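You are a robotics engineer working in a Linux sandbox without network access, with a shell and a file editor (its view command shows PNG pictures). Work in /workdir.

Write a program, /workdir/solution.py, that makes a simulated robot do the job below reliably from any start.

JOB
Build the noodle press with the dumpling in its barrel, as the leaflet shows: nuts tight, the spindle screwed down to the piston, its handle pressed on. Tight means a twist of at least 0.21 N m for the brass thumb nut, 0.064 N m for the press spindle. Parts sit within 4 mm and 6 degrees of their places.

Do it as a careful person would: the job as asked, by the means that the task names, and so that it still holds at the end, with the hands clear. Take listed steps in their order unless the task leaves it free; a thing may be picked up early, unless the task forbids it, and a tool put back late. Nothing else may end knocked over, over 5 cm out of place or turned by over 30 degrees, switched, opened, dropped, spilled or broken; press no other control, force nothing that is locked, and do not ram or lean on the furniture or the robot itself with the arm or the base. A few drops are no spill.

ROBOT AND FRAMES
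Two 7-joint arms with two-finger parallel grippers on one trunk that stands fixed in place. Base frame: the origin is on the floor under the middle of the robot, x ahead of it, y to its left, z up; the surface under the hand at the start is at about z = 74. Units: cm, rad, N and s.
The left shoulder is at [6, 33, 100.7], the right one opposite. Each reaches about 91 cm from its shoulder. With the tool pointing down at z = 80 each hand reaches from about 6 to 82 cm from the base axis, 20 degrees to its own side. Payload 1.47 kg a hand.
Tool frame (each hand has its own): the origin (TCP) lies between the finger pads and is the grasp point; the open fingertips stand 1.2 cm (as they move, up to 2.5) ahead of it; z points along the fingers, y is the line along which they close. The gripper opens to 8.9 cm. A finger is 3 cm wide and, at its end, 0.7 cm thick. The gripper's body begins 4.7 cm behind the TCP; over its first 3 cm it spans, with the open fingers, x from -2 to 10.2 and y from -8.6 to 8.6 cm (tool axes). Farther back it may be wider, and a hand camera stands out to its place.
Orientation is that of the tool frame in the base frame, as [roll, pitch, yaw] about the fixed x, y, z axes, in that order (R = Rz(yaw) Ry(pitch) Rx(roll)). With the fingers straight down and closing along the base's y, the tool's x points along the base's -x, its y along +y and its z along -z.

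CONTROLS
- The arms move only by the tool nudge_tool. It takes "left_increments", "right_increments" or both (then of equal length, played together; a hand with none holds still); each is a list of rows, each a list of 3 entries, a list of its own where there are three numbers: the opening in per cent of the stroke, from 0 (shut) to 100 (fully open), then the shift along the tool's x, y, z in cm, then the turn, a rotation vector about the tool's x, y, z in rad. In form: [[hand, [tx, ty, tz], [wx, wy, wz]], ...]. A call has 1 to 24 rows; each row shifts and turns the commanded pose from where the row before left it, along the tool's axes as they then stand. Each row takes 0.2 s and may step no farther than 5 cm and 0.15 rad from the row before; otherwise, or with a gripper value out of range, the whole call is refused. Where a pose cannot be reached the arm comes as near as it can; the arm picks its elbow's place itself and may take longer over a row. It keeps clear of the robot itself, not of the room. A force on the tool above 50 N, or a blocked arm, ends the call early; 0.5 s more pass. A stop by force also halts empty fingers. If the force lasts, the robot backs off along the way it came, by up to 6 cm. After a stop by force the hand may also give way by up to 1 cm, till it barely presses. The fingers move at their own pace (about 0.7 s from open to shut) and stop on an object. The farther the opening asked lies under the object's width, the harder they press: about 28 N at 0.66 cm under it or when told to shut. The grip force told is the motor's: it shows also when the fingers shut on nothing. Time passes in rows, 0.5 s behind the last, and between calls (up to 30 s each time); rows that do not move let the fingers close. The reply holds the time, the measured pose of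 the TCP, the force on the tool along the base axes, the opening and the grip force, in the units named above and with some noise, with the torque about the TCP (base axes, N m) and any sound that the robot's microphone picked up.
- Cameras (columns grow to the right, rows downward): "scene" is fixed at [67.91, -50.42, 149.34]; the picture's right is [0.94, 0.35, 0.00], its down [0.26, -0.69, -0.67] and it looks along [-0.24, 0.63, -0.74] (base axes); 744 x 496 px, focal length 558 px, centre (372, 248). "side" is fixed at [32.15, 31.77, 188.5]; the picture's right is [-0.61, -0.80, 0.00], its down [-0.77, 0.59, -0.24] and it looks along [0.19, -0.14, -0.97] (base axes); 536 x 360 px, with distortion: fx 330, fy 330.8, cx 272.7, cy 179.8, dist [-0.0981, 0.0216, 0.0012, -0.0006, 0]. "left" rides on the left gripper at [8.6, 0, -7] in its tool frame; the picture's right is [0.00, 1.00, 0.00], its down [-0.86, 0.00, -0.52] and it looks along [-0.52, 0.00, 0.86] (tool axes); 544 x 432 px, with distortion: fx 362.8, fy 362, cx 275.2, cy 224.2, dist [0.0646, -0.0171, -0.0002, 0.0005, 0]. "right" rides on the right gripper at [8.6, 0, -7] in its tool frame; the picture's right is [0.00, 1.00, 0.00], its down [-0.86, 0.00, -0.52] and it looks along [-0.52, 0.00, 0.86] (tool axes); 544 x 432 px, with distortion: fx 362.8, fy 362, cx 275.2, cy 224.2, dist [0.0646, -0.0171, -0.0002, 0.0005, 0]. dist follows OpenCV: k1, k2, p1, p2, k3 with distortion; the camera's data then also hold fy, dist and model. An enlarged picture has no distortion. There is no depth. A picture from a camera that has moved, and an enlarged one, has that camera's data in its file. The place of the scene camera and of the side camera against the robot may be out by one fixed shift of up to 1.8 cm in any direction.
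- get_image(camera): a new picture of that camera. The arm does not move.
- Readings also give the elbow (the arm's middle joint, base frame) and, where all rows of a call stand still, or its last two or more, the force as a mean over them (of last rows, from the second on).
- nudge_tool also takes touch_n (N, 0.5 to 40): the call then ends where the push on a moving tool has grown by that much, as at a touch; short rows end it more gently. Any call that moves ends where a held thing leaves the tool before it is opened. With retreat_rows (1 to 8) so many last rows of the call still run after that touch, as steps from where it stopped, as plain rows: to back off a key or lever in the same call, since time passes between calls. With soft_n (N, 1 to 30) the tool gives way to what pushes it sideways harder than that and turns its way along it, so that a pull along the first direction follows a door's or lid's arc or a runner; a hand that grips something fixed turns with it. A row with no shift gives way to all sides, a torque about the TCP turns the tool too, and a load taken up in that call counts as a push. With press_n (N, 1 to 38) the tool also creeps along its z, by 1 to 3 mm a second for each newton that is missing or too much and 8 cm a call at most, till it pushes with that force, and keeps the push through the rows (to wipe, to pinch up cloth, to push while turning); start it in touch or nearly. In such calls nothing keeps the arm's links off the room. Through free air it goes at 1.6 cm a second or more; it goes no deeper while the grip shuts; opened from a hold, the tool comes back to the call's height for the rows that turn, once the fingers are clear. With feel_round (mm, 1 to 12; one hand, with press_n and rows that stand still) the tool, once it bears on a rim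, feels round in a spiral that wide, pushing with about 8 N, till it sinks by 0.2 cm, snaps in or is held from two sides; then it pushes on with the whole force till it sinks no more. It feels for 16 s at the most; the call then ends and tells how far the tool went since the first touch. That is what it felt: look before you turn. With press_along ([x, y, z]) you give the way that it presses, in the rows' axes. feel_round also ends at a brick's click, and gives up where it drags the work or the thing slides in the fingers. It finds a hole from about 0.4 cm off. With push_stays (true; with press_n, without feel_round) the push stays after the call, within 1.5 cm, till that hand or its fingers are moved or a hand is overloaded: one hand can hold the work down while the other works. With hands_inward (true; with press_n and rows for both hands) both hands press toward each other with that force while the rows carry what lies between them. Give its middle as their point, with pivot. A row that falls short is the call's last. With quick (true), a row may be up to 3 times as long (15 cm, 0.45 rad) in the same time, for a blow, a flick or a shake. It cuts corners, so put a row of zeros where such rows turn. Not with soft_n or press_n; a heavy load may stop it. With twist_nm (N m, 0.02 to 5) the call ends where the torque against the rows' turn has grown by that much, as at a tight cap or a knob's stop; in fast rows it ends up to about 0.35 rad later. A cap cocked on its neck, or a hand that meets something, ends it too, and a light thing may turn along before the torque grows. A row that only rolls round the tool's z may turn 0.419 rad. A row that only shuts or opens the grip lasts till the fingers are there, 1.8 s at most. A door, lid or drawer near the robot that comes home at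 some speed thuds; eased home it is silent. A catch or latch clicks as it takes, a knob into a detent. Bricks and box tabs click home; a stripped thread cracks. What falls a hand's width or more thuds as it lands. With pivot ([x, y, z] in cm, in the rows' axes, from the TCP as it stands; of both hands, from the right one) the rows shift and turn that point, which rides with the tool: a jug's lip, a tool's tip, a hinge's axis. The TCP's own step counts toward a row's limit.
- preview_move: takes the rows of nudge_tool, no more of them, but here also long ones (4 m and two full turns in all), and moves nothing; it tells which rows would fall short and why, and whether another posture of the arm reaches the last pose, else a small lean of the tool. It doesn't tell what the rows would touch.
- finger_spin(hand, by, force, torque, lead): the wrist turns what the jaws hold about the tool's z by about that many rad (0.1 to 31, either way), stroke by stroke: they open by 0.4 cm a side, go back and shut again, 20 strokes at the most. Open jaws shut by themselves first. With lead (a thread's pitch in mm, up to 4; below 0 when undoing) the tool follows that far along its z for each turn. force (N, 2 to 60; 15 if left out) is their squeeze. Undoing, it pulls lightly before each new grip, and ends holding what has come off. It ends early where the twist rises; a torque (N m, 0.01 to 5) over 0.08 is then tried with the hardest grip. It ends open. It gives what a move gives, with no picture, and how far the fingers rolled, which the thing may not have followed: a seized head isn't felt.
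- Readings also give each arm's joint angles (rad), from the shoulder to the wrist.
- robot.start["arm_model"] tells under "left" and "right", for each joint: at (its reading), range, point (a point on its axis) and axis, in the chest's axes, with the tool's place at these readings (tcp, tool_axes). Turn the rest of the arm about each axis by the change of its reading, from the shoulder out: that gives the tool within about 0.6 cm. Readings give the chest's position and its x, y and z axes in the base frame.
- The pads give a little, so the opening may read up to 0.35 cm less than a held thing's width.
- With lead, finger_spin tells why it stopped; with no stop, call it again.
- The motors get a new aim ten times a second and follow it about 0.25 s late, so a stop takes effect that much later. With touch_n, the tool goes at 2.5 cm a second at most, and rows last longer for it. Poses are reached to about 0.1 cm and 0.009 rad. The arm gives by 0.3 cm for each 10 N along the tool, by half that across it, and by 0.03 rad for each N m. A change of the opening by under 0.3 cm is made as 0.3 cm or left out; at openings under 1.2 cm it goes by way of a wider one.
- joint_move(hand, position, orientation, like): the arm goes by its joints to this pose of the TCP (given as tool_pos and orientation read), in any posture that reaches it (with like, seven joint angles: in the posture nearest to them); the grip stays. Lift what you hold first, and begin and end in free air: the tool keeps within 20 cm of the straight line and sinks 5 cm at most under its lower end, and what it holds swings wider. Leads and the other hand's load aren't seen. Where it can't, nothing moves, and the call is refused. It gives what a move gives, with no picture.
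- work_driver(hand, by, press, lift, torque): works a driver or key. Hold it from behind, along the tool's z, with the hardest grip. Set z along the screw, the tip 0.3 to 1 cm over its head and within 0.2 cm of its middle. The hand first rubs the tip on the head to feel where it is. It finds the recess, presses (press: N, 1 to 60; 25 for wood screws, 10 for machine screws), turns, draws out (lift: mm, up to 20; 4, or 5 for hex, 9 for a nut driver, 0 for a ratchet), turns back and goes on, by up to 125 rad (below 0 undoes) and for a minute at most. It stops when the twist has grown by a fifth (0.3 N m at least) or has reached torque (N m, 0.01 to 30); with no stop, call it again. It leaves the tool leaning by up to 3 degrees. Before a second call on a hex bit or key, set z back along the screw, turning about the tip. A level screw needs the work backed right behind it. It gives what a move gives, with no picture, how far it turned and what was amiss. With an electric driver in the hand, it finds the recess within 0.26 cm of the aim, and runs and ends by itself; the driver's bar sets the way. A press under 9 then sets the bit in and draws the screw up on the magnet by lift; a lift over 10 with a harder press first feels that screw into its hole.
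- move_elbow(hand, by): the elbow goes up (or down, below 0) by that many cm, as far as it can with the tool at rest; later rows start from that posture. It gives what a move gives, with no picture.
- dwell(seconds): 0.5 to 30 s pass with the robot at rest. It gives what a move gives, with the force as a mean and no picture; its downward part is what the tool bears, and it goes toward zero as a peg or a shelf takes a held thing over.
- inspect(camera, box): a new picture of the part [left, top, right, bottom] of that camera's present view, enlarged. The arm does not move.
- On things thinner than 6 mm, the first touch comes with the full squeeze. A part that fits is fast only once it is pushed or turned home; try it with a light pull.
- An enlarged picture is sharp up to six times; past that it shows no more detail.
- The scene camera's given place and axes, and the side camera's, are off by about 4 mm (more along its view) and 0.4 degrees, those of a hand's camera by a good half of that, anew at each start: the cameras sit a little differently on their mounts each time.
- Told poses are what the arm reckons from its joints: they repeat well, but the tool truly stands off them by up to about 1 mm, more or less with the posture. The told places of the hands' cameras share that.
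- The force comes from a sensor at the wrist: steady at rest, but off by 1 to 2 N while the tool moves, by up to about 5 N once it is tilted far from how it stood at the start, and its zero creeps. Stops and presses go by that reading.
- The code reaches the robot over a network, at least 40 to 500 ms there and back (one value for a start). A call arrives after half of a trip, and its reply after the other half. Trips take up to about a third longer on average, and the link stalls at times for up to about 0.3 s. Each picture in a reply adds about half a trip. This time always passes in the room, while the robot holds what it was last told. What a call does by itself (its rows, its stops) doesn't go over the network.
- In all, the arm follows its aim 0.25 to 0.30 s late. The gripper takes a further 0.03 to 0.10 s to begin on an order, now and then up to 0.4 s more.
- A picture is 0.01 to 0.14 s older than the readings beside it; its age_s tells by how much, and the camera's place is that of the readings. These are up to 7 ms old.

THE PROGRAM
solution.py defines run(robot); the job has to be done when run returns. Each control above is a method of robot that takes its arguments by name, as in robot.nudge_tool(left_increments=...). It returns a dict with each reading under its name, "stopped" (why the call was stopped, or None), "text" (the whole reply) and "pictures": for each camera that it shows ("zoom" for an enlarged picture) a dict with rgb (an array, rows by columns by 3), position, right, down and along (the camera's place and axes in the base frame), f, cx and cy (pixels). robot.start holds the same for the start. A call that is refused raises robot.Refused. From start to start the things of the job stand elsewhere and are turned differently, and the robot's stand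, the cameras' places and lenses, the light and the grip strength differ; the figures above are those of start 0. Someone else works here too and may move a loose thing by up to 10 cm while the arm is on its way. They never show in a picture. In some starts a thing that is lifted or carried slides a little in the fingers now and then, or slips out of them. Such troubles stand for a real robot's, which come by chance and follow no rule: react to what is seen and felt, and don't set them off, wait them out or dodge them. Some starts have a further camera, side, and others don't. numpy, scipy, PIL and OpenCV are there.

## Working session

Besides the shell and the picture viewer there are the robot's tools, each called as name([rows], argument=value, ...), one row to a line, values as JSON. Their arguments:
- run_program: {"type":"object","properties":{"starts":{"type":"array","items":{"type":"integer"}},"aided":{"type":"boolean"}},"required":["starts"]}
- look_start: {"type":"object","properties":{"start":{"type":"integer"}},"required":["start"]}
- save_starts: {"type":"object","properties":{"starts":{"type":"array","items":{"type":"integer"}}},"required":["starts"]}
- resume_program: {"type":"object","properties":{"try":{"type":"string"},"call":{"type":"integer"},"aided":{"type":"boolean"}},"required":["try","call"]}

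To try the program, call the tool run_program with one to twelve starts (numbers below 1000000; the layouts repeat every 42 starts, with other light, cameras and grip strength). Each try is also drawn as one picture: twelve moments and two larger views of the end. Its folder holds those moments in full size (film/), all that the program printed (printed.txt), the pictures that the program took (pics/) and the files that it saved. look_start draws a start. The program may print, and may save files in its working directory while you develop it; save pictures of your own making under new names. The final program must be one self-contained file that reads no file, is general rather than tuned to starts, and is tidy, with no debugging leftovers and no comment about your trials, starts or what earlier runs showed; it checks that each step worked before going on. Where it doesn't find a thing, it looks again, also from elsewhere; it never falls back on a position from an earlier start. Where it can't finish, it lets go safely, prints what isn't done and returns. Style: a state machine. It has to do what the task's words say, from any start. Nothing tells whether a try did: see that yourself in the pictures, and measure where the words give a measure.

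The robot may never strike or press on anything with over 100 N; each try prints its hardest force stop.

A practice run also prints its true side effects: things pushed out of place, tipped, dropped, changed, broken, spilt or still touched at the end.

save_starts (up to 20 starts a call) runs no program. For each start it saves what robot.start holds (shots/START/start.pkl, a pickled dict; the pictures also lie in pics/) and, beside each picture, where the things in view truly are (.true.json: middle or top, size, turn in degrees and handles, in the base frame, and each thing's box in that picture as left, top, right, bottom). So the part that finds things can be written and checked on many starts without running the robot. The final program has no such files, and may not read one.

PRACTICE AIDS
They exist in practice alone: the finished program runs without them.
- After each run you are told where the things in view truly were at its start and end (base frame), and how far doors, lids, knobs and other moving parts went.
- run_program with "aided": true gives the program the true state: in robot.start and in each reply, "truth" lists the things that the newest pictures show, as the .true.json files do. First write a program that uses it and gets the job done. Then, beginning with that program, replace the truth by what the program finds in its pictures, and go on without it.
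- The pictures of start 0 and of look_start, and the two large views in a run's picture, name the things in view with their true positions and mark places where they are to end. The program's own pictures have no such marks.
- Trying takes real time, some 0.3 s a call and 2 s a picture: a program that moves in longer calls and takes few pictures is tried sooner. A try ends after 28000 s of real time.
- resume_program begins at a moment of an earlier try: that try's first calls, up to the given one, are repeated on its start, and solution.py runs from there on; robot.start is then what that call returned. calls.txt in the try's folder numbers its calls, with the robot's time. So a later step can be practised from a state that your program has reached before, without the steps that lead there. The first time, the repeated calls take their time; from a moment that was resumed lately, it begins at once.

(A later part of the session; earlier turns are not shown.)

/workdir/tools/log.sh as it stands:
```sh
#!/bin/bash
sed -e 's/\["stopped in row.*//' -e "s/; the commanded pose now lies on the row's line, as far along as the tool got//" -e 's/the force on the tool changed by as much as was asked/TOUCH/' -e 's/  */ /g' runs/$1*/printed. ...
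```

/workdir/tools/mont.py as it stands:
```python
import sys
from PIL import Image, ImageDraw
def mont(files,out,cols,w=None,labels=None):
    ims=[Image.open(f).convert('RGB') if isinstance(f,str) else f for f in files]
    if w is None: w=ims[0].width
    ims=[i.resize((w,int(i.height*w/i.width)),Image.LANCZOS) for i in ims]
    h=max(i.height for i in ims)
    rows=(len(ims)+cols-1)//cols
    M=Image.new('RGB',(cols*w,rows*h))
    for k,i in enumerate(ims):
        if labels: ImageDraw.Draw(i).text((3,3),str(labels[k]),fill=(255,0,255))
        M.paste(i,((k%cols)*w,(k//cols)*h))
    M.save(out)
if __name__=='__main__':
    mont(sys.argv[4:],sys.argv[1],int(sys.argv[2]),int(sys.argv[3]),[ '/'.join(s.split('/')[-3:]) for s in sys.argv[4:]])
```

run_program(starts=[3,14,25,31], aided=true)

```text
start 3: the program ran to its end; ended at 62 s after 38 calls; force stops 0; side effects: none; picture: runs/027_start3/film.png
truly, at the start (base frame, cm): cast iron press foot middle [61.2, 25.0, 75.6], turned -90.0 degrees; catch dish middle [49.8, 46.4, 75.2], turned -92.0 degrees; three-cornered plate middle [51.7, 66.8, 74.8], turned -92.0 degrees; three-armed yoke middle [67.2, 66.3, 75.4], turned -92.0 degrees; press leg middle [72.3, 6.3, 84.4], turned -91.0 degrees; brass sleeve middle [62.8, 6.4, 79.1], turned -91.0 degrees; press leg middle [72.2, -1.2, 84.4], turned -91.0 degrees; brass sleeve middle [62.7, -1.1, 79.1], turned -91.0 degrees; press leg middle [72.1, -8.7, 84.4], turned -91.0 degrees; brass sleeve middle [62.6, -8.6, 79.1], turned -91.0 degrees; holed die cup middle [60.8, 45.0, 75.6], turned -92.0 degrees; press barrel middle [62.5, -18.1, 77.5], turned -91.0 degrees; rice dumpling middle [48.5, -18.0, 76.1], turned -91.0 degrees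; press piston middle [54.1, -8.5, 77.0], turned -91.0 degrees; brass thumb nut middle [47.3, 6.5, 75.1], turned -91.0 degrees; brass thumb nut middle [47.2, -1.0, 75.1], turned -91.0 degrees
truly, at the end (base frame, cm): cast iron press foot middle [61.2, 25.0, 75.6], turned -90.0 degrees; catch dish middle [49.8, 46.4, 75.2], turned -92.0 degrees; three-cornered plate middle [51.7, 66.8, 74.8], turned -92.0 degrees; three-armed yoke middle [67.2, 66.3, 75.4], turned -92.0 degrees; press leg middle [72.3, 6.3, 84.4], turned -91.0 degrees; brass sleeve middle [62.8, 6.4, 79.1], turned -91.0 degrees; press leg middle [72.2, -1.2, 84.4], turned -91.0 degrees; brass sleeve middle [62.7, -1.1, 79.1], turned -91.0 degrees; press leg middle [72.1, -8.7, 84.4], turned -91.0 degrees; brass sleeve middle [62.6, -8.6, 79.1], turned -91.0 degrees; holed die cup middle [60.8, 45.0, 75.6], turned -92.0 degrees; press barrel middle [62.5, -18.1, 77.5], turned -91.0 degrees; rice dumpling middle [48.5, -18.0, 76.1], turned -91.0 degrees; press piston middle [54.1, -8.5, 77.0], turned -91.0 degrees; brass thumb nut middle [47.3, 6.5, 75.1], turned -91.0 degrees; brass thumb nut middle [47.2, -1.0, 75.1], turned -91.0 degrees
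06 -0.02 -0.01] [0.002 0.    0.002] q [ 1.24 -0.89 -1.18  1.78 -0.81  1.72 -3.06] p [ 44.64  56.98 106.51] f [ 0.4 -0.4 -0.1] t [0.05 0.06 0.01] w 8.89 g 0.1  
[30.1] left go err [0.02 0.1  0.09] [0.    0.001 0.002] q [ 2.14 -0.5  -2.38  1.24 -0.52  1.54  1.63] p [ 56.54  64.47 105.87] f [-0.1 -0.2  0.1] t [ 0.01 -0.02  0.  ] w 8.89 g 0.1  
[34.0] left go err [-0.01  0.18 -0.03] [0.003 0.002 0.001] q [ 1.6  -0.05 -2.    1.94 -0.08  0.74  0.07] p [ 58.65  56.93 104.75] f [-0.1 -0.1  0. ] t [ 0.   -0.01  0.01] w 8.89 g 0.2  
[36.6] left go err [-0.09  0.03 -0.01] [-0.002  0.     0.   ] q [ 1.64  0.06 -1.93  2.46  0.11  0.44 -0.03] p [50.23 46.89 87.13] f [0.  0.  0.1] t [-0.01  0.01  0.01] w 8.89 g 0.0  
[38.7] left go err [0.02 0.06 0.01] [-0.002 -0.002  0.   ] q [ 2.08 -0.44 -2.23  2.03 -0.64  0.65  0.58] p [61.34 44.92 87.15] f [-0.1 -0.3 -0.1] t [ 0.03 -0.01  0.01] w 8.89 g 0.1  
[41.4] left go err [0.02 0.12 0.05] [-0.006  0.002  0.002] q [ 1.52 -0.44 -2.16  2.08 -0.46  0.6  -0.02] p [49.84 66.98 87.19] f [-0.1 -0.3  0.3] t [ 0.03 -0.01  0.01] w 8.89 g 0.2  
[44.3] left go err [-0.03  0.18  0.16] [-0.004  0.002  0.   ] q [ 2.05 -0.8  -2.38  1.47 -0.63  0.85  0.16] p [65.29 67.04 87.3 ] f [0.2 0.  0.1] t [-0.01  0.02  0.02] w 8.89 g 0.0  
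[46.8] left go err [-0.03  0.19  0.19] [-0.002  0.001  0.001] q [ 2.3  -0.69 -2.36  1.63 -0.7   0.81  0.54] p [69.59 48.05 87.33] f [ 0.4 -0.6  0.4] t [0.05 0.05 0.02] w 8.89 g 0.0  
[50.3] left go err [0.06 0.17 0.05] [-0.     0.003 -0.002] q [ 2.31 -0.39 -2.07  1.96 -0.56  0.79  0.53] p [62.52 25.17 92.95] f [ 0.3 -0.2  0.3] t [0.03 0.05 0.02] w 8.89 g 0.1  
[54.0] left go err [0.08 0.17 0.07] [-0.004  0.005  0.002] q [ 2.53 -0.77 -1.92  1.55 -0.73  1.34 -0.71] p [62.47 18.39 93.75] f [-0.1  0.  -0.1] t [-0.01 -0.01  0.01] w 8.89 g 0.1  
[57.0] left go err [0.01 0.15 0.1 ] [ 0.006 -0.002 -0.   ] q [ 1.81 -0.39 -1.19  2.28 -0.51  0.71  0.23] p [47.56  6.35 96.97] f [ 0.2 -0.1 -0.1] t [-0.01  0.03  0.  ] w 8.89 g 0.0  
[59.6] left go err [0.03 0.2  0.1 ] [-0.004 -0.     0.006] q [ 2.98 -0.58 -2.06  1.69 -0.7   0.88  0.43] p [54.58 -8.6  96.97] f [0.  0.1 0.1] t [-0.01 -0.01  0.  ] w 8.89 g 0.0  
[61.7] left go err [1.25 2.26 0.13] [-0.003  0.002 -0.001] q [ 3.06 -1.03 -1.63  1.53 -1.27  1.28  0.77] p [ 50.3  -16.04  97.  ] f [0.2 0.1 0.1] t [-0.01  0.01 -0.01] w 8.89 g 0.1  ['left hand out of reach, approached as far as the arm can: row 3 (row 3: joint 1 at its end (1 is at the shoulder); short by 2.5 cm and 0.0 rad)']

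start 14: the program ran to its end; ended at 50 s after 38 calls; force stops 0; side effects: none; picture: runs/027_start14/film.png
truly, at the start (base frame, cm): cast iron press foot middle [56.2, 15.0, 75.6], turned -90.0 degrees; catch dish middle [45.7, 35.0, 75.2], turned -90.0 degrees; three-cornered plate middle [47.0, 55.5, 74.8], turned -90.0 degrees; three-armed yoke middle [62.5, 55.5, 75.4], turned -90.0 degrees; press leg middle [67.2, -3.5, 84.4], turned -90.0 degrees; brass sleeve middle [57.7, -3.5, 79.1], turned -90.0 degrees; press leg middle [67.2, -11.0, 84.4], turned -90.0 degrees; brass sleeve middle [57.7, -11.0, 79.1], turned -90.0 degrees; press leg middle [67.2, -18.5, 84.4], turned -90.0 degrees; brass sleeve middle [57.7, -18.5, 79.1], turned -90.0 degrees; holed die cup middle [56.7, 34.0, 75.6], turned -90.0 degrees; press barrel middle [57.7, -28.0, 77.5], turned -90.0 degrees; rice dumpling middle [43.7, -28.0, 76.1], turned -90.0 degrees; press piston middle [49.2, -18.5, 77.0], turned -90.0 degrees; brass thumb nut middle [42.2, -3.5, 75.1], turned -90.0 degrees; brass thumb nut middle [42.2, -11.0, 75.1], turned -90.0 degrees
truly, at the end (base frame, cm): cast iron press foot middle [56.2, 15.0, 75.6], turned -90.0 degrees; catch dish middle [45.7, 35.0, 75.2], turned -90.0 degrees; three-cornered plate middle [47.0, 55.5, 74.8], turned -90.0 degrees; three-armed yoke middle [62.5, 55.5, 75.4], turned -90.0 degrees; press leg middle [67.2, -3.5, 84.4], turned -90.0 degrees; brass sleeve middle [57.7, -3.5, 79.1], turned -90.0 degrees; press leg middle [67.2, -11.0, 84.4], turned -90.0 degrees; brass sleeve middle [57.7, -11.0, 79.1], turned -90.0 degrees; press leg middle [67.2, -18.5, 84.4], turned -90.0 degrees; brass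 sleeve middle [57.7, -18.5, 79.1], turned -90.0 degrees; holed die cup middle [56.7, 34.0, 75.6], turned -90.0 degrees; press barrel middle [57.7, -28.0, 77.5], turned -90.0 degrees; rice dumpling middle [43.7, -28.0, 76.1], turned -90.0 degrees; press piston middle [49.2, -18.5, 77.0], turned -90.0 degrees; brass thumb nut middle [42.2, -3.5, 75.1], turned -90.0 degrees; brass thumb nut middle [42.2, -11.0, 75.1], turned -90.0 degrees
-0.06  1.25 -2.65] p [ 44.19  14.97 102.28] f [0.1 0.1 0.1] t [-0.02  0.    0.01] w 8.88 g 0.1  
[14.7] left go err [0.02 0.08 0.07] [0.004 0.    0.002] q [ 0.78 -0.69 -0.84  2.11 -0.49  1.54 -3.06] p [ 39.6   47.08 106.59] f [-0.1 -0.1  0.4] t [ 0.01 -0.01  0.01] w 8.88 g 0.1  
[23.6] left go err [ 0.09  0.1  -0.02] [ 0.003  0.001 -0.001] q [ 0.12  0.09 -0.5   1.7  -0.14  1.36  1.57] p [ 51.61  54.47 105.76] f [ 0.1 -0.1  0.3] t [0.   0.   0.01] w 8.88 g 0.0  
[26.9] left go err [ 0.02 -0.04 -0.04] [-0.003  0.004  0.005] q [ 0.33 -0.29 -0.54  2.22 -0.35  0.77  0.41] p [ 53.68  46.71 104.74] f [0.  0.4 0.2] t [-0.06  0.01 -0.02] w 8.88 g 0.0  
[29.0] left go err [-0.04  0.08  0.03] [ 0.002 -0.004  0.   ] q [ 0.34 -0.26 -0.44  2.67 -0.38  0.48  0.56] p [45.28 36.94 87.17] f [-0.3  0.2  0.1] t [-0.03 -0.04 -0.02] w 8.88 g 0.1  
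[31.1] left go err [-0.01  0.08 -0.  ] [-0.    -0.004  0.   ] q [ 0.41  0.11 -0.43  2.3  -0.08  0.5   0.4 ] p [56.31 34.94 87.14] f [ 0.   0.4 -0.2] t [-0.05 -0.01 -0.02] w 8.88 g 0.0  
[33.2] left go err [-0.06  0.09  0.06] [-0.002 -0.004  0.   ] q [ 0.13 -0.06 -0.7   2.48  0.05  0.46 -0.27] p [44.76 56.95 87.2 ] f [0.  0.2 0. ] t [-0.03  0.   -0.02] w 8.88 g 0.0  
[34.8] left go err [0.05 0.08 0.03] [-0.001 -0.006  0.   ] q [ 0.15  0.43 -0.62  1.93  0.44  0.63 -0.37] p [60.37 56.94 87.17] f [-0.2  0.   0.2] t [ 0.01 -0.02  0.  ] w 8.88 g 0.1  
[37.3] left go err [0.03 0.21 0.11] [ 0.001 -0.004 -0.002] q [ 0.53  0.42 -0.64  1.96  0.3   0.61  0.08] p [64.65 38.07 87.25] f [ 0.   0.1 -0.1] t [-0.01  0.   -0.01] w 8.88 g 0.0  
[40.1] left go err [0.01 0.19 0.02] [-0.001  0.001 -0.002] q [ 0.9   0.15 -0.56  2.08 -0.02  0.68  0.37] p [57.47 15.19 92.92] f [0.  0.3 0.3] t [-0.05  0.01 -0.02] w 8.88 g 0.1  
[44.0] left go err [-0.04  0.18  0.05] [-0.006  0.    -0.   ] q [ 0.74  0.38 -0.35  1.66  0.14  1.13 -1.04] p [57.35  8.4  93.73] f [-0.1 -0.1  0. ] t [ 0.01 -0.02  0.  ] w 8.88 g 0.1  
[46.3] left go err [-0.01  0.13  0.12] [-0.002  0.002  0.002] q [ 1.   -0.06 -0.2   2.22 -0.07  0.63  0.15] p [42.54 -3.67 96.99] f [-0.3  0.   0. ] t [ 0.02 -0.04  0.  ] w 8.88 g 0.0  
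[48.0] left go err [0.06 0.08 0.11] [-0.003 -0.002  0.003] q [ 1.04  0.47 -0.19  1.53  0.04  0.81  0.16] p [ 49.61 -18.72  96.98] f [-0.1  0.3  0.5] t [-0.01 -0.01 -0.02] w 8.88 g 0.0  
[49.6] left go err [-0.1   0.08  0.09] [-0.    -0.     0.002] q [ 1.16  0.65 -0.17  1.23 -0.01  0.93  0.35] p [ 43.95 -28.22  96.96] f [-0.3  0.4  0. ] t [-0.05 -0.04 -0.01] w 8.88 g 0.0

start 25: the program ran to its end; ended at 52 s after 38 calls; force stops 0; side effects: none; picture: runs/027_start25/film.png
truly, at the start (base frame, cm): cast iron press foot middle [66.2, 10.0, 75.6], turned -90.0 degrees; catch dish middle [56.3, 32.2, 75.2], turned -88.0 degrees; three-cornered plate middle [56.9, 52.7, 74.8], turned -88.0 degrees; three-armed yoke middle [72.4, 53.3, 75.4], turned -88.0 degrees; press leg middle [77.2, -8.5, 84.4], turned -90.0 degrees; brass sleeve middle [67.7, -8.5, 79.1], turned -90.0 degrees; press leg middle [77.2, -16.0, 84.4], turned -90.0 degrees; brass sleeve middle [67.7, -16.0, 79.1], turned -90.0 degrees; press leg middle [77.2, -23.5, 84.4], turned -90.0 degrees; brass sleeve middle [67.7, -23.5, 79.1], turned -90.0 degrees; holed die cup middle [67.3, 31.6, 75.6], turned -88.0 degrees; press barrel middle [67.7, -33.0, 77.5], turned -90.0 degrees; rice dumpling middle [53.7, -33.0, 76.1], turned -90.0 degrees; press piston middle [59.2, -23.5, 77.0], turned -90.0 degrees; brass thumb nut middle [52.2, -8.5, 75.1], turned -90.0 degrees; brass thumb nut middle [52.2, -16.0, 75.1], turned -90.0 degrees
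truly, at the end (base frame, cm): cast iron press foot middle [66.2, 10.0, 75.6], turned -90.0 degrees; catch dish middle [56.3, 32.2, 75.2], turned -88.0 degrees; three-cornered plate middle [56.9, 52.7, 74.8], turned -88.0 degrees; three-armed yoke middle [72.4, 53.3, 75.4], turned -88.0 degrees; press leg middle [77.2, -8.5, 84.4], turned -90.0 degrees; brass sleeve middle [67.7, -8.5, 79.1], turned -90.0 degrees; press leg middle [77.2, -16.0, 84.4], turned -90.0 degrees; brass sleeve middle [67.7, -16.0, 79.1], turned -90.0 degrees; press leg middle [77.2, -23.5, 84.4], turned -90.0 degrees; brass sleeve middle [67.7, -23.5, 79.1], turned -90.0 degrees; holed die cup middle [67.3, 31.6, 75.6], turned -88.0 degrees; press barrel middle [67.7, -33.0, 77.5], turned -90.0 degrees; rice dumpling middle [53.7, -33.0, 76.1], turned -90.0 degrees; press piston middle [59.2, -23.5, 77.0], turned -90.0 degrees; brass thumb nut middle [52.2, -8.5, 75.1], turned -90.0 degrees; brass thumb nut middle [52.2, -16.0, 75.1], turned -90.0 degrees
-0.02  0.05] [-0.     0.    -0.002] q [ 1.16 -0.37 -1.16  1.87 -0.34  1.43 -3.06] p [ 49.62  41.98 106.57] f [-0.1  0.   0.1] t [ 0.   -0.02  0.01] w 8.88 g 0.0  
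[26.8] left go err [0.   0.03 0.08] [-0.001  0.005  0.002] q [ 0.6   0.97 -1.64  1.23  0.85  1.74  1.16] p [ 61.52  49.4  105.86] f [-0.1 -0.2 -0.2] t [ 0.03 -0.01 -0.01] w 8.88 g 0.1  
[30.1] left go err [ 0.   -0.05  0.02] [-0.001 -0.     0.003] q [ 1.2   0.78 -1.7   1.84  0.88  1.04 -0.25] p [ 63.66  41.7  104.8 ] f [-0.2 -1.4 -1. ] t [ 0.21 -0.05  0.07] w 8.88 g 0.0  
[32.0] left go err [-0.05  0.04 -0.01] [ 0.     0.    -0.004] q [ 1.49  0.85 -1.55  2.25  1.08  0.88 -0.31] p [55.27 31.9  87.13] f [ 0.2 -0.7 -0.5] t [0.1  0.03 0.04] w 8.88 g 0.2  
[33.3] left go err [-0.02 -0.04  0.01] [ 0.001 -0.006 -0.004] q [ 1.12  0.96 -1.32  1.8   1.05  0.99 -0.18] p [66.3  29.82 87.15] f [-0.1 -0.6 -0.8] t [ 0.09 -0.03  0.01] w 8.88 g 0.0  
[36.1] left go err [0.06 0.01 0.05] [-0.002 -0.002  0.   ] q [ 0.94  0.76 -1.44  2.15  1.09  0.88 -0.74] p [54.88 51.87 87.19] f [-0.3 -0.4 -0.2] t [ 0.06 -0.03  0.02] w 8.88 g 0.1  
[38.4] left go err [0.04 0.03 0.14] [-0.002 -0.002  0.   ] q [ 0.51  1.   -1.18  1.5   1.08  1.05 -0.48] p [70.36 51.89 87.28] f [ 0.  -0.3 -0.3] t [0.05 0.   0.01] w 8.88 g 0.0  
[40.8] left go err [0.02 0.24 0.03] [-0.001 -0.002 -0.002] q [ 0.77  1.08 -1.2   1.4   1.04  1.08 -0.13] p [74.64 33.1  87.17] f [-0.1 -0.3 -0.6] t [ 0.05 -0.03  0.01] w 8.88 g 0.1  
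[42.9] left go err [0.04 0.23 0.12] [-0.001 -0.002 -0.004] q [ 1.23  0.93 -1.28  1.51  0.93  1.12 -0.12] p [67.5  10.23 93.02] f [-0.2  0.1 -0.4] t [ 0.   -0.05  0.01] w 8.88 g 0.1  
[46.0] left go err [0.05 0.23 0.09] [-0.002  0.005 -0.002] q [ 0.81  1.   -0.88  0.84  0.72  1.54 -1.2 ] p [67.44  3.45 93.77] f [-0.1  0.   0.6] t [ 0.   -0.02  0.01] w 8.88 g 0.0  
[49.0] left go err [0.03 0.08 0.03] [-0.002 -0.002  0.002] q [ 1.74  0.67 -1.27  1.74  0.84  0.94 -0.48] p [52.58 -8.72 96.9 ] f [-0.1  0.1 -0.1] t [-0.01  0.    0.01] w 8.88 g 0.0  
[50.8] left go err [-0.    0.09  0.1 ] [-0.002 -0.002  0.002] q [ 1.02  1.18 -0.96  0.46  0.88  1.33 -0.05] p [ 59.55 -23.71  96.97] f [-1.  -0.5  0.9] t [ 0.06 -0.08  0.05] w 8.88 g 0.1  
[51.7] left go err [5.29 9.27 0.06] [-0.002 -0.    -0.   ] q [ 0.99  1.21 -0.95  0.38  0.88  1.35 -0.02] p [ 59.34 -24.03  96.93] f [0.  0.1 0. ] t [-0.02  0.01  0.01] w 8.88 g 0.1  ['left hand out of reach, approached as far as the arm can: row 1 (row 1: the arm is stretched; short by 3.2 cm and 0.0 rad)']

start 31: the program ran to its end; ended at 50 s after 38 calls; force stops 0; side effects: none; picture: runs/027_start31/film.png
truly, at the start (base frame, cm): cast iron press foot middle [51.1, 10.0, 75.6], turned -87.0 degrees; catch dish middle [41.0, 30.4, 75.2], turned -87.0 degrees; three-cornered plate middle [41.4, 51.0, 74.8], turned -87.0 degrees; three-armed yoke middle [56.8, 51.7, 75.4], turned -87.0 degrees; press leg middle [62.2, -8.5, 84.4], turned -90.0 degrees; brass sleeve middle [52.7, -8.5, 79.1], turned -90.0 degrees; press leg middle [62.2, -16.0, 84.4], turned -90.0 degrees; brass sleeve middle [52.7, -16.0, 79.1], turned -90.0 degrees; press leg middle [62.2, -23.5, 84.4], turned -90.0 degrees; brass sleeve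 middle [52.7, -23.5, 79.1], turned -90.0 degrees; holed die cup middle [52.0, 29.9, 75.6], turned -87.0 degrees; press barrel middle [52.7, -33.0, 77.5], turned -90.0 degrees; rice dumpling middle [38.7, -33.0, 76.1], turned -90.0 degrees; press piston middle [44.2, -23.5, 77.0], turned -90.0 degrees; brass thumb nut middle [37.2, -8.5, 75.1], turned -90.0 degrees; brass thumb nut middle [37.2, -16.0, 75.1], turned -90.0 degrees
truly, at the end (base frame, cm): cast iron press foot middle [51.1, 10.0, 75.6], turned -87.0 degrees; catch dish middle [41.0, 30.4, 75.2], turned -87.0 degrees; three-cornered plate middle [41.4, 51.0, 74.8], turned -87.0 degrees; three-armed yoke middle [56.8, 51.7, 75.4], turned -87.0 degrees; press leg middle [62.2, -8.5, 84.4], turned -90.0 degrees; brass sleeve middle [52.7, -8.5, 79.1], turned -90.0 degrees; press leg middle [62.2, -16.0, 84.4], turned -90.0 degrees; brass sleeve middle [52.7, -16.0, 79.1], turned -90.0 degrees; press leg middle [62.2, -23.5, 84.4], turned -90.0 degrees; brass sleeve middle [52.7, -23.5, 79.1], turned -90.0 degrees; holed die cup middle [52.0, 29.9, 75.6], turned -87.0 degrees; press barrel middle [52.7, -33.0, 77.5], turned -90.0 degrees; rice dumpling middle [38.7, -33.0, 76.1], turned -90.0 degrees; press piston middle [44.2, -23.5, 77.0], turned -90.0 degrees; brass thumb nut middle [37.2, -8.5, 75.1], turned -90.0 degrees; brass thumb nut middle [37.2, -16.0, 75.1], turned -90.0 degrees
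09  1.25 -2.61] p [ 39.    10.01 102.19] f [0.  0.  0.1] t [0.01 0.   0.  ] w 8.87 g 0.0  
[15.2] left go err [-0.    0.05  0.02] [ 0.006 -0.    -0.001] q [ 0.47 -0.75 -0.53  2.29 -0.34  1.53 -3.06] p [ 34.48  42.05 106.54] f [ 0.  -0.2 -0.1] t [ 0.04 -0.01 -0.01] w 8.87 g 0.1  
[24.2] left go err [0.01 0.1  0.12] [-0.002 -0.002  0.002] q [-0.4  -0.15  0.1   1.94 -0.16  1.35  1.65] p [ 46.43  49.47 105.9 ] f [ 0.1  0.7 -0.2] t [-0.1  0.   0. ] w 8.87 g 0.0  
[27.6] left go err [0.   0.05 0.03] [ 0.001 -0.     0.005] q [-0.11 -0.46 -0.04  2.4  -0.19  0.79  0.39] p [ 48.56  41.8  104.81] f [-1.9  0.7 -0.7] t [-0.09 -0.29 -0.08] w 8.87 g 0.1  
[29.5] left go err [-0.07  0.03 -0.04] [ 0.    -0.002 -0.002] q [-0.01 -0.44  0.09  2.85 -0.14  0.5   0.54] p [40.15 31.89 87.1 ] f [-0.9  0.2 -0.3] t [-0.04 -0.15 -0.02] w 8.87 g 0.1  
[30.9] left go err [ 0.04  0.04 -0.  ] [ 0.    -0.003 -0.002] q [-0.05 -0.04  0.15  2.47 -0.22  0.49  0.63] p [51.26 29.9  87.14] f [-1.3  0.3 -0.4] t [-0.05 -0.21 -0.02] w 8.87 g 0.1  
[33.2] left go err [-0.01  0.14  0.03] [-0.003  0.    -0.002] q [-0.24 -0.29 -0.31  2.72 -0.08  0.44 -0.13] p [39.71 52.   87.17] f [-1.2  0.2 -0.4] t [-0.04 -0.2  -0.02] w 8.87 g 0.1  
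[35.5] left go err [-0.08  0.15  0.09] [-0.001  0.    -0.002] q [-0.13  0.17 -0.24  2.22  0.09  0.5  -0.09] p [55.14 52.01 87.23] f [-0.7  0.1 -0.6] t [-0.02 -0.12 -0.01] w 8.87 g 0.0  
[37.2] left go err [-0.    0.15  0.11] [-0.    -0.002 -0.002] q [ 0.17  0.2  -0.15  2.18 -0.13  0.53  0.48] p [59.52 33.01 87.25] f [-1.2  0.1 -0.6] t [-0.01 -0.19 -0.02] w 8.87 g 0.2  
[40.2] left go err [0.09 0.17 0.08] [-0.001 -0.002 -0.004] q [ 0.42  0.05  0.08  2.17 -0.2   0.7   0.63] p [52.45 10.17 92.98] f [-1.4 -0.1 -0.4] t [ 0.   -0.21  0.01] w 8.87 g 0.2  
[43.5] left go err [0.02 0.22 0.05] [ 0.002  0.002 -0.001] q [ 0.37  0.29  0.22  1.76 -0.07  1.09 -0.78] p [52.31  3.44 93.73] f [-0.1  0.   0.1] t [ 0.01 -0.02 -0.01] w 8.87 g 0.1  
[45.9] left go err [0.01 0.14 0.1 ] [-0.004  0.002  0.002] q [ 0.56 -0.04  0.38  2.2  -0.1   0.65  0.32] p [37.46 -8.66 96.97] f [-0.4 -1.1 -0.1] t [ 0.14 -0.05  0.07] w 8.87 g 0.0  
[48.5] left go err [0.08 0.12 0.16] [-0.005 -0.     0.004] q [ 0.72  0.53  0.36  1.46 -0.37  0.87  0.5 ] p [ 44.53 -23.68  97.03] f [-0.5 -0.9 -0.2] t [ 0.13 -0.07  0.06] w 8.87 g 0.1  
[49.8] left go err [0.13 0.27 0.12] [ 0.005 -0.    -0.003] q [ 0.97  0.78  0.32  1.04 -0.44  1.07  0.63] p [ 39.08 -33.03  96.99] f [-0.3 -0.6 -0.1] t [ 0.07 -0.06  0.06] w 8.87 g 0.2
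```

```bash
cd /workdir; ls -la --time-style=full-iso runs | tail -6; grep -h NEW runs/02[7-9]*/printed.txt runs/03*/printed.txt | grep -v 'NEW 0.0'
```

```text
drwxr-xr-x  4 agent agent 4096 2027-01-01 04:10:21.932608418 +0000 024_start0
drwxr-xr-x  4 agent agent 4096 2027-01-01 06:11:50.924956877 +0000 026_start4
drwxr-xr-x  4 agent agent 4096 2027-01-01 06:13:21.292961197 +0000 027_start14
drwxr-xr-x  4 agent agent 4096 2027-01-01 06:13:23.876961321 +0000 027_start25
drwxr-xr-x  4 agent agent 4096 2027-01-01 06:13:32.292961723 +0000 027_start3
drwxr-xr-x  4 agent agent 4096 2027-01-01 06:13:23.544961305 +0000 027_start31grep: runs/03*/printed.txt: No such file or directory
```

```bash
cd /workdir && grep -h -o "heard[^]']*" runs/0*/printed.txt | sort | uniq -c; grep -l heard runs/0*/printed.txt; tools/log.sh 012 | grep -v TRUE | cut -c1-200 | tail -22; tools/log.sh 023 | cut -c1-260 | tail -25; tools/log.sh 020 | grep spin | cut -c1-420; ls runs/027_start3/pics | head -8
```

```text
      1 heard: snap
runs/024_start0/printed.txt
[100.6] right mean [0.87, -0.41, 0.76] p [57.05 30.81 91.67] f [ 0.9 -0.6 0.8] t [-0.27 -0.02 -0.05] w 0.76 g 28.1 
[102.8] right press p [57.16 30.87 91.65] f [-0.5 -1.8 13.3] t [-0.34 0. -0.07] w 0.76 g 27.9 
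[104.9] right grip p [57.15 30.88 91.65] f [0.3 0.9 0.4] t [-0.12 0.05 -0.05] w 3.0 g 0.1 
[106.3] right go err [-0.08 -0.01 -1.6 ] [ 0.001 -0.014 0.001] q [ 1.42 0.76 -0.62 1.5 0.78 0.26 -0.35] p [53.58 27.36 95. ] f [ 0.3 0.8 -0.1] t [-0.09 0.04 -0.06] w 3.0 g 0.2 
[107.3] right go err [0.02 0.07 0.19] [-0.002 0. -0. ] q [ 1.47 0.69 -0.74 1.42 0.65 0.44 -0.23] p [ 53.6 27.43 103.19] f [0.7 0.5 0.3] t [-0.07 0.09 0.01] w 3.0 g 0.0 
[108.3] right grip p [ 53.61 27.43 103.16] f [0.6 0.8 0.4] t [-0.1 0.08 -0.02] w 3.0 g 0.0 
[110.3] right go err [-0.01 0.14 0.19] [ 0.006 0.001 -0.002] q [ 1.51 0.88 -1.23 1.5 0.57 0.6 0.38] p [ 67.24 6.64 103.14] f [0.3 0.8 0.1] t [-0.08 0.04 -0.09] w 3.0 g 0.1 
[111.4] right go err [0.07 0.03 0.25] [ 0.004 0.004 -0.003] q [ 1.49 0.96 -1.12 1.59 0.62 0.43 0.38] p [67.32 6.53 95.2 ] f [0. 0.5 0.4] t [-0.06 0.03 -0.06] w 3.0 g 0.0 
[113.4] right go err [0.03 0.11 0.29] [-0.001 0.002 0.003] q [ 1.31 1.07 -1.02 1.42 0.64 0.42 0.4 ] p [71.52 6.61 91. ] f [0.3 0.5 0.6] t [-0.05 0.09 -0.07] w 3.0 g 0.2 
[115.2] right grip p [71.56 6.52 91.01] f [-0.3 0.2 1.8] t [-0.06 0.03 -0.06] w 0.8 g 27.9 
[116.6] right go err [-0.04 0.01 -0.02] [0. 0. 0.] q [ 1.33 1.03 -1.08 1.4 0.64 0.49 0.38] p [71.48 6.62 94.98] f [ 0.3 0.5 -1.5] t [-0.05 0.04 -0.05] w 0.8 g 28.0 
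[117.7] right go err [ 0.03 0. -0.11] [ 0. -0.003 -0.001] q [ 1.32 0.94 -1.13 1.3 0.56 0.65 0.39] p [ 71.55 6.61 102.89] f [ 0. 0.4 -1. ] t [-0.03 0.07 -0.04] w 0.8 g 28.0 
[119.9] right go err [-0.04 -0.06 -0.02] [ 0.005 -0.005 -0.005] q [ 1.13 0.45 -0.44 1.61 0.87 0.48 -0.91] p [ 57.17 18.07 102.99] f [ 0.7 0.8 -1.5] t [-0.1 0.08 0. ] w 0.8 g 28.2 
[121.2] right go err [ 0.04 -0.15 -0.13] [ 0.003 -0.005 -0.004] q [ 1.06 0.55 -0.32 1.67 1.11 0.34 -1.16] p [57.25 17.98 94.08] f [ 0.5 0.4 -1.5] t [-0.05 0.08 0.03] w 0.8 g 27.9 
[127.1] right fine 4 [ 0.02 -0.02 -0.05] p [57.23 18.11 94.16] f [ 0.1 0.6 -1.1] t [-0.12 0.04 -0.03] w 0.8 g 28.5 
[134.3] right go err [0.04 0.01 0.38] [ 0.003 -0.005 -0.004] q [ 1.02 0.58 -0.27 1.66 1.16 0.31 -1.22] p [57.25 18.14 91.99] f [-0.2 1. 0.8] t [-0.05 0.06 -0.03] w 0.8 g 27.9 stopped in row 6 (right h
[135.4] right mean [-0.1, 0.87, 0.75] p [57.25 18.14 91.99] f [-0.1 0.8 0.6] t [-0.06 0.07 -0.02] w 0.8 g 27.7 
[137.7] right press p [57.29 18.19 92.01] f [-2.1 -0.3 13.9] t [-0.16 0.22 -0.03] w 0.8 g 28.2 
[139.7] right grip p [57.29 18.19 92.01] f [0.2 0.4 0.3] t [-0.08 0.03 -0.01] w 3.0 g 0.1 
[141.3] right go err [-0.07 -0. -1.34] [-0.001 -0.013 -0.001] q [ 1.04 0.38 -0.28 1.86 1.11 0.3 -1.22] p [54.75 13.9 95.62] f [0. 0.4 0.4] t [-0.06 0.02 -0.03] w 3.0 g 0.0 
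[142.3] right go err [-0.03 -0.05 0.05] [-0.001 -0.003 0.001] q [ 1.11 0.27 -0.39 1.82 0.81 0.42 -0.92] p [ 54.72 13.85 103.67] f [0.2 0.3 0. ] t [-0.05 0.03 0. ] w 3.0 g 0.0 
[145.7] right go err [-0.08 0.04 -0.05] [-0. 0.006 -0. ] q [ 0.89 -0.4 -0.56 2.16 -0.13 0.98 -0.22] p [ 49.92 -19.96 107.95] f [-0.2 0.1 0.5] t [-0.02 -0.01 -0.02] w 3.0 g 0.0 
left_gripper_force: 28.0
left_joint angles: [0.005, 0.29, 0.171, 1.541, -0.061, 1.323, -0.899]
left_elbow: [19.31, 31.99, 127.3]
right_tool_pos: [49.96, -19.95, 107.98]
right_orientation: [3.14, -0.349, 0.609]
right_ft_force: [-0.7, -0.7, 1.0]
right_mean force: [-0.62, -0.85, 1.14]
right_ft_torque: [0.09, -0.09, 0.02]
right_width: 4.48
right_gripper_force: 0.0
right_joint angles: [0.005, -0.33, 0.199, 2.152, 0.236, 1.002, -0.503]
right_elbow: [1.4, -32.0, 130.11]
chest position: [0.0, 0.02, 100.71]
chest axes: [[1.0, 0.0, 0.0], [0.0, 1.0, 0.0], [0.0, 0.0, 1.0]]
[1407.3] left grip p [ 61.21 24.94 101.37] f [ 0.3 -0.3 0.3] t [0.06 0.06 0.01] w 4.45 g 0.0 
[1408.4] left go err [-0.06 -0.02 -0.06] [ 0. -0. 0.014] q [ 0.01 0.3 0.18 1.32 -0.06 1.53 -0.92] p [ 61.15 24.96 108.31] f [ 0.6 -0.1 -0.8] t [0.02 0.08 0.01] w 4.45 g 0.1 
[1410.3] right go err [-0.05 0. 0.11] [ 0.001 -0. -0.004] q [ 0.88 -0.3 -0.12 2.49 1.02 -0.18 -0.97] p [ 49.95 -5. 108.11] f [-0.8 -0.1 2.1] t [-0.11 0.11 -0.04] w 4.48 g 0.1 
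[1412.7] right go err [-0.01 -0.04 0.06] [0. 0.005 0.004] q [ 1.6 1.16 -0.54 1.65 1.13 -1.14 -0.1 ] p [47.16 19.85 94.79] f [0.5 0.6 1.6] t [-0.06 0.17 -0.06] w 4.48 g 0.2 
[1417.1] right go err [ 0. -0.04 0.17] [ 0.004 0.002 -0. ] q [ 2.37 -0.65 -1.47 1.52 2.41 -1.33 -2.9 ] p [ 50. -20.04 108.17] f [-0.3 -0.8 1.4] t [ 0.09 -0.02 0.03] w 4.48 g 0.1 
[1419.3] left go err [0.27 0.04 0.05] [0.002 0.003 0.011] q [-0.17 0.21 -0.06 1.46 0.01 1.47 -0.25] p [ 58.27 45.04 108.05] f [ 0.2 -0.3 0.1] t [0.05 0.02 0. ] w 4.45 g 0.1 
[1420.6] left grip p [ 58.26 45.06 108.06] f [ 0.3 -0.1 -0.2] t [0.02 0.04 0.01] w 8.89 g 0.0 
[1422.5] left go err [ 0.38 -0.1 0.01] [-0.008 -0.002 0.016] q [-0.3 0.36 0.07 2.04 0.42 0.26 -0.64] p [66.55 47.9 88.13] f [ 0.7 -0.6 -0.7] t [0.06 0.05 0.07] w 8.89 g 0.0 
[1425.0] left go err [0.01 0.02 0.09] [ 0.001 0.002 -0.001] q [-1.66 1.55 1.19 2.57 -0.15 -0.92 -1.49] p [57.61 48.02 83.75] f [0.2 0.4 0. ] t [-0.07 -0.03 -0.02] w 8.89 g 0.0 
[1428.8] left go err [-0.03 0.03 -0.03] [ 0.001 0.006 -0.005] q [-0.98 0.27 0.86 1.71 -0.22 1.25 -0.07] p [57.97 45.03 99.97] f [ 0.5 -0.1 0. ] t [0.02 0.08 0.01] w 8.89 g 0.0 
[1432.3] left go err [-0.03 0.06 0.1 ] [-0.006 0.002 -0.002] q [-0.53 0.81 0.44 1.28 -0.35 1.13 1.33] p [69.79 48.74 85.01] f [ 0.3 0.1 -0.3] t [-0.01 0.04 0. ] w 8.89 g 0.1 
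[753.0] left spin {'by': 12, 'lead': 1.25, 'torque': 0.35, 'force': 15} q [ 0.19 0.22 0.09 1.75 -0.03 1.18 0.16] p [57.6 18.76 97.53] f [-0.1 -0.4 -0.3] t [ 0.08 -0.02 0. ] w 4.14 g 0.1 ['fingers rolled: 12.008', 'strokes: 6']
[794.4] left spin {'by': 12, 'lead': 1.25, 'torque': 0.35, 'force': 15} q [-0.04 0.22 0.34 1.77 -0.08 1.16 -2.39] p [57.66 18.8 97.32] f [ 0.3 -0.3 -0.4] t [0.06 0.03 0. ] w 4.1 g 0.1 ['fingers rolled: 12.008', 'strokes: 5']
[843.1] left spin {'by': 12, 'lead': 1.25, 'torque': 0.35, 'force': 15} q [ 0.01 0.2 0.29 1.79 -0.06 1.13 -1.83] p [57.46 18.77 97.1 ] f [ 0.3 -0.2 -0.3] t [0.03 0.04 0. ] w 4.1 g 0.1 ['fingers rolled: 12.008', 'strokes: 5']
[867.1] left spin {'by': 12, 'lead': 1.25, 'torque': 0.35, 'force': 15} q [ 0.15 0.2 0.13 1.79 -0.03 1.13 0.01] p [57.63 18.76 97.05] f [ 0.3 -0.2 0.2] t [0.03 0.05 0. ] w 4.14 g 0.0 the twist at the wrist rose to the torque asked for ['fingers rolled: 2.234', 'strokes: 3', 'stopped: the twist at the wrist rose to the torque asked for']
[878.7] left spin {'by': 12, 'lead': 1.25, 'torque': 0.35, 'force': 15} q [ 0.15 0.2 0.13 1.79 -0.03 1.13 -0. ] p [57.64 18.75 97.05] f [ 0.4 -0.1 0.1] t [0.02 0.06 0. ] w 4.14 g 0.0 the twist at the wrist rose to the torque asked for ['fingers rolled: 0.017', 'strokes: 2', 'stopped: the twist at the wrist rose to the torque asked for']
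000_left.json
000_left.png
000_right.json
000_right.png
000_scene.json
000_scene.png
000_side.json
000_side.png
```

```bash
cd /workdir && python3 tools/mont.py v/a.png 5 380 $(ls runs/027_start14/pics/*.png | tail -18)
```

```text
(no output)
```

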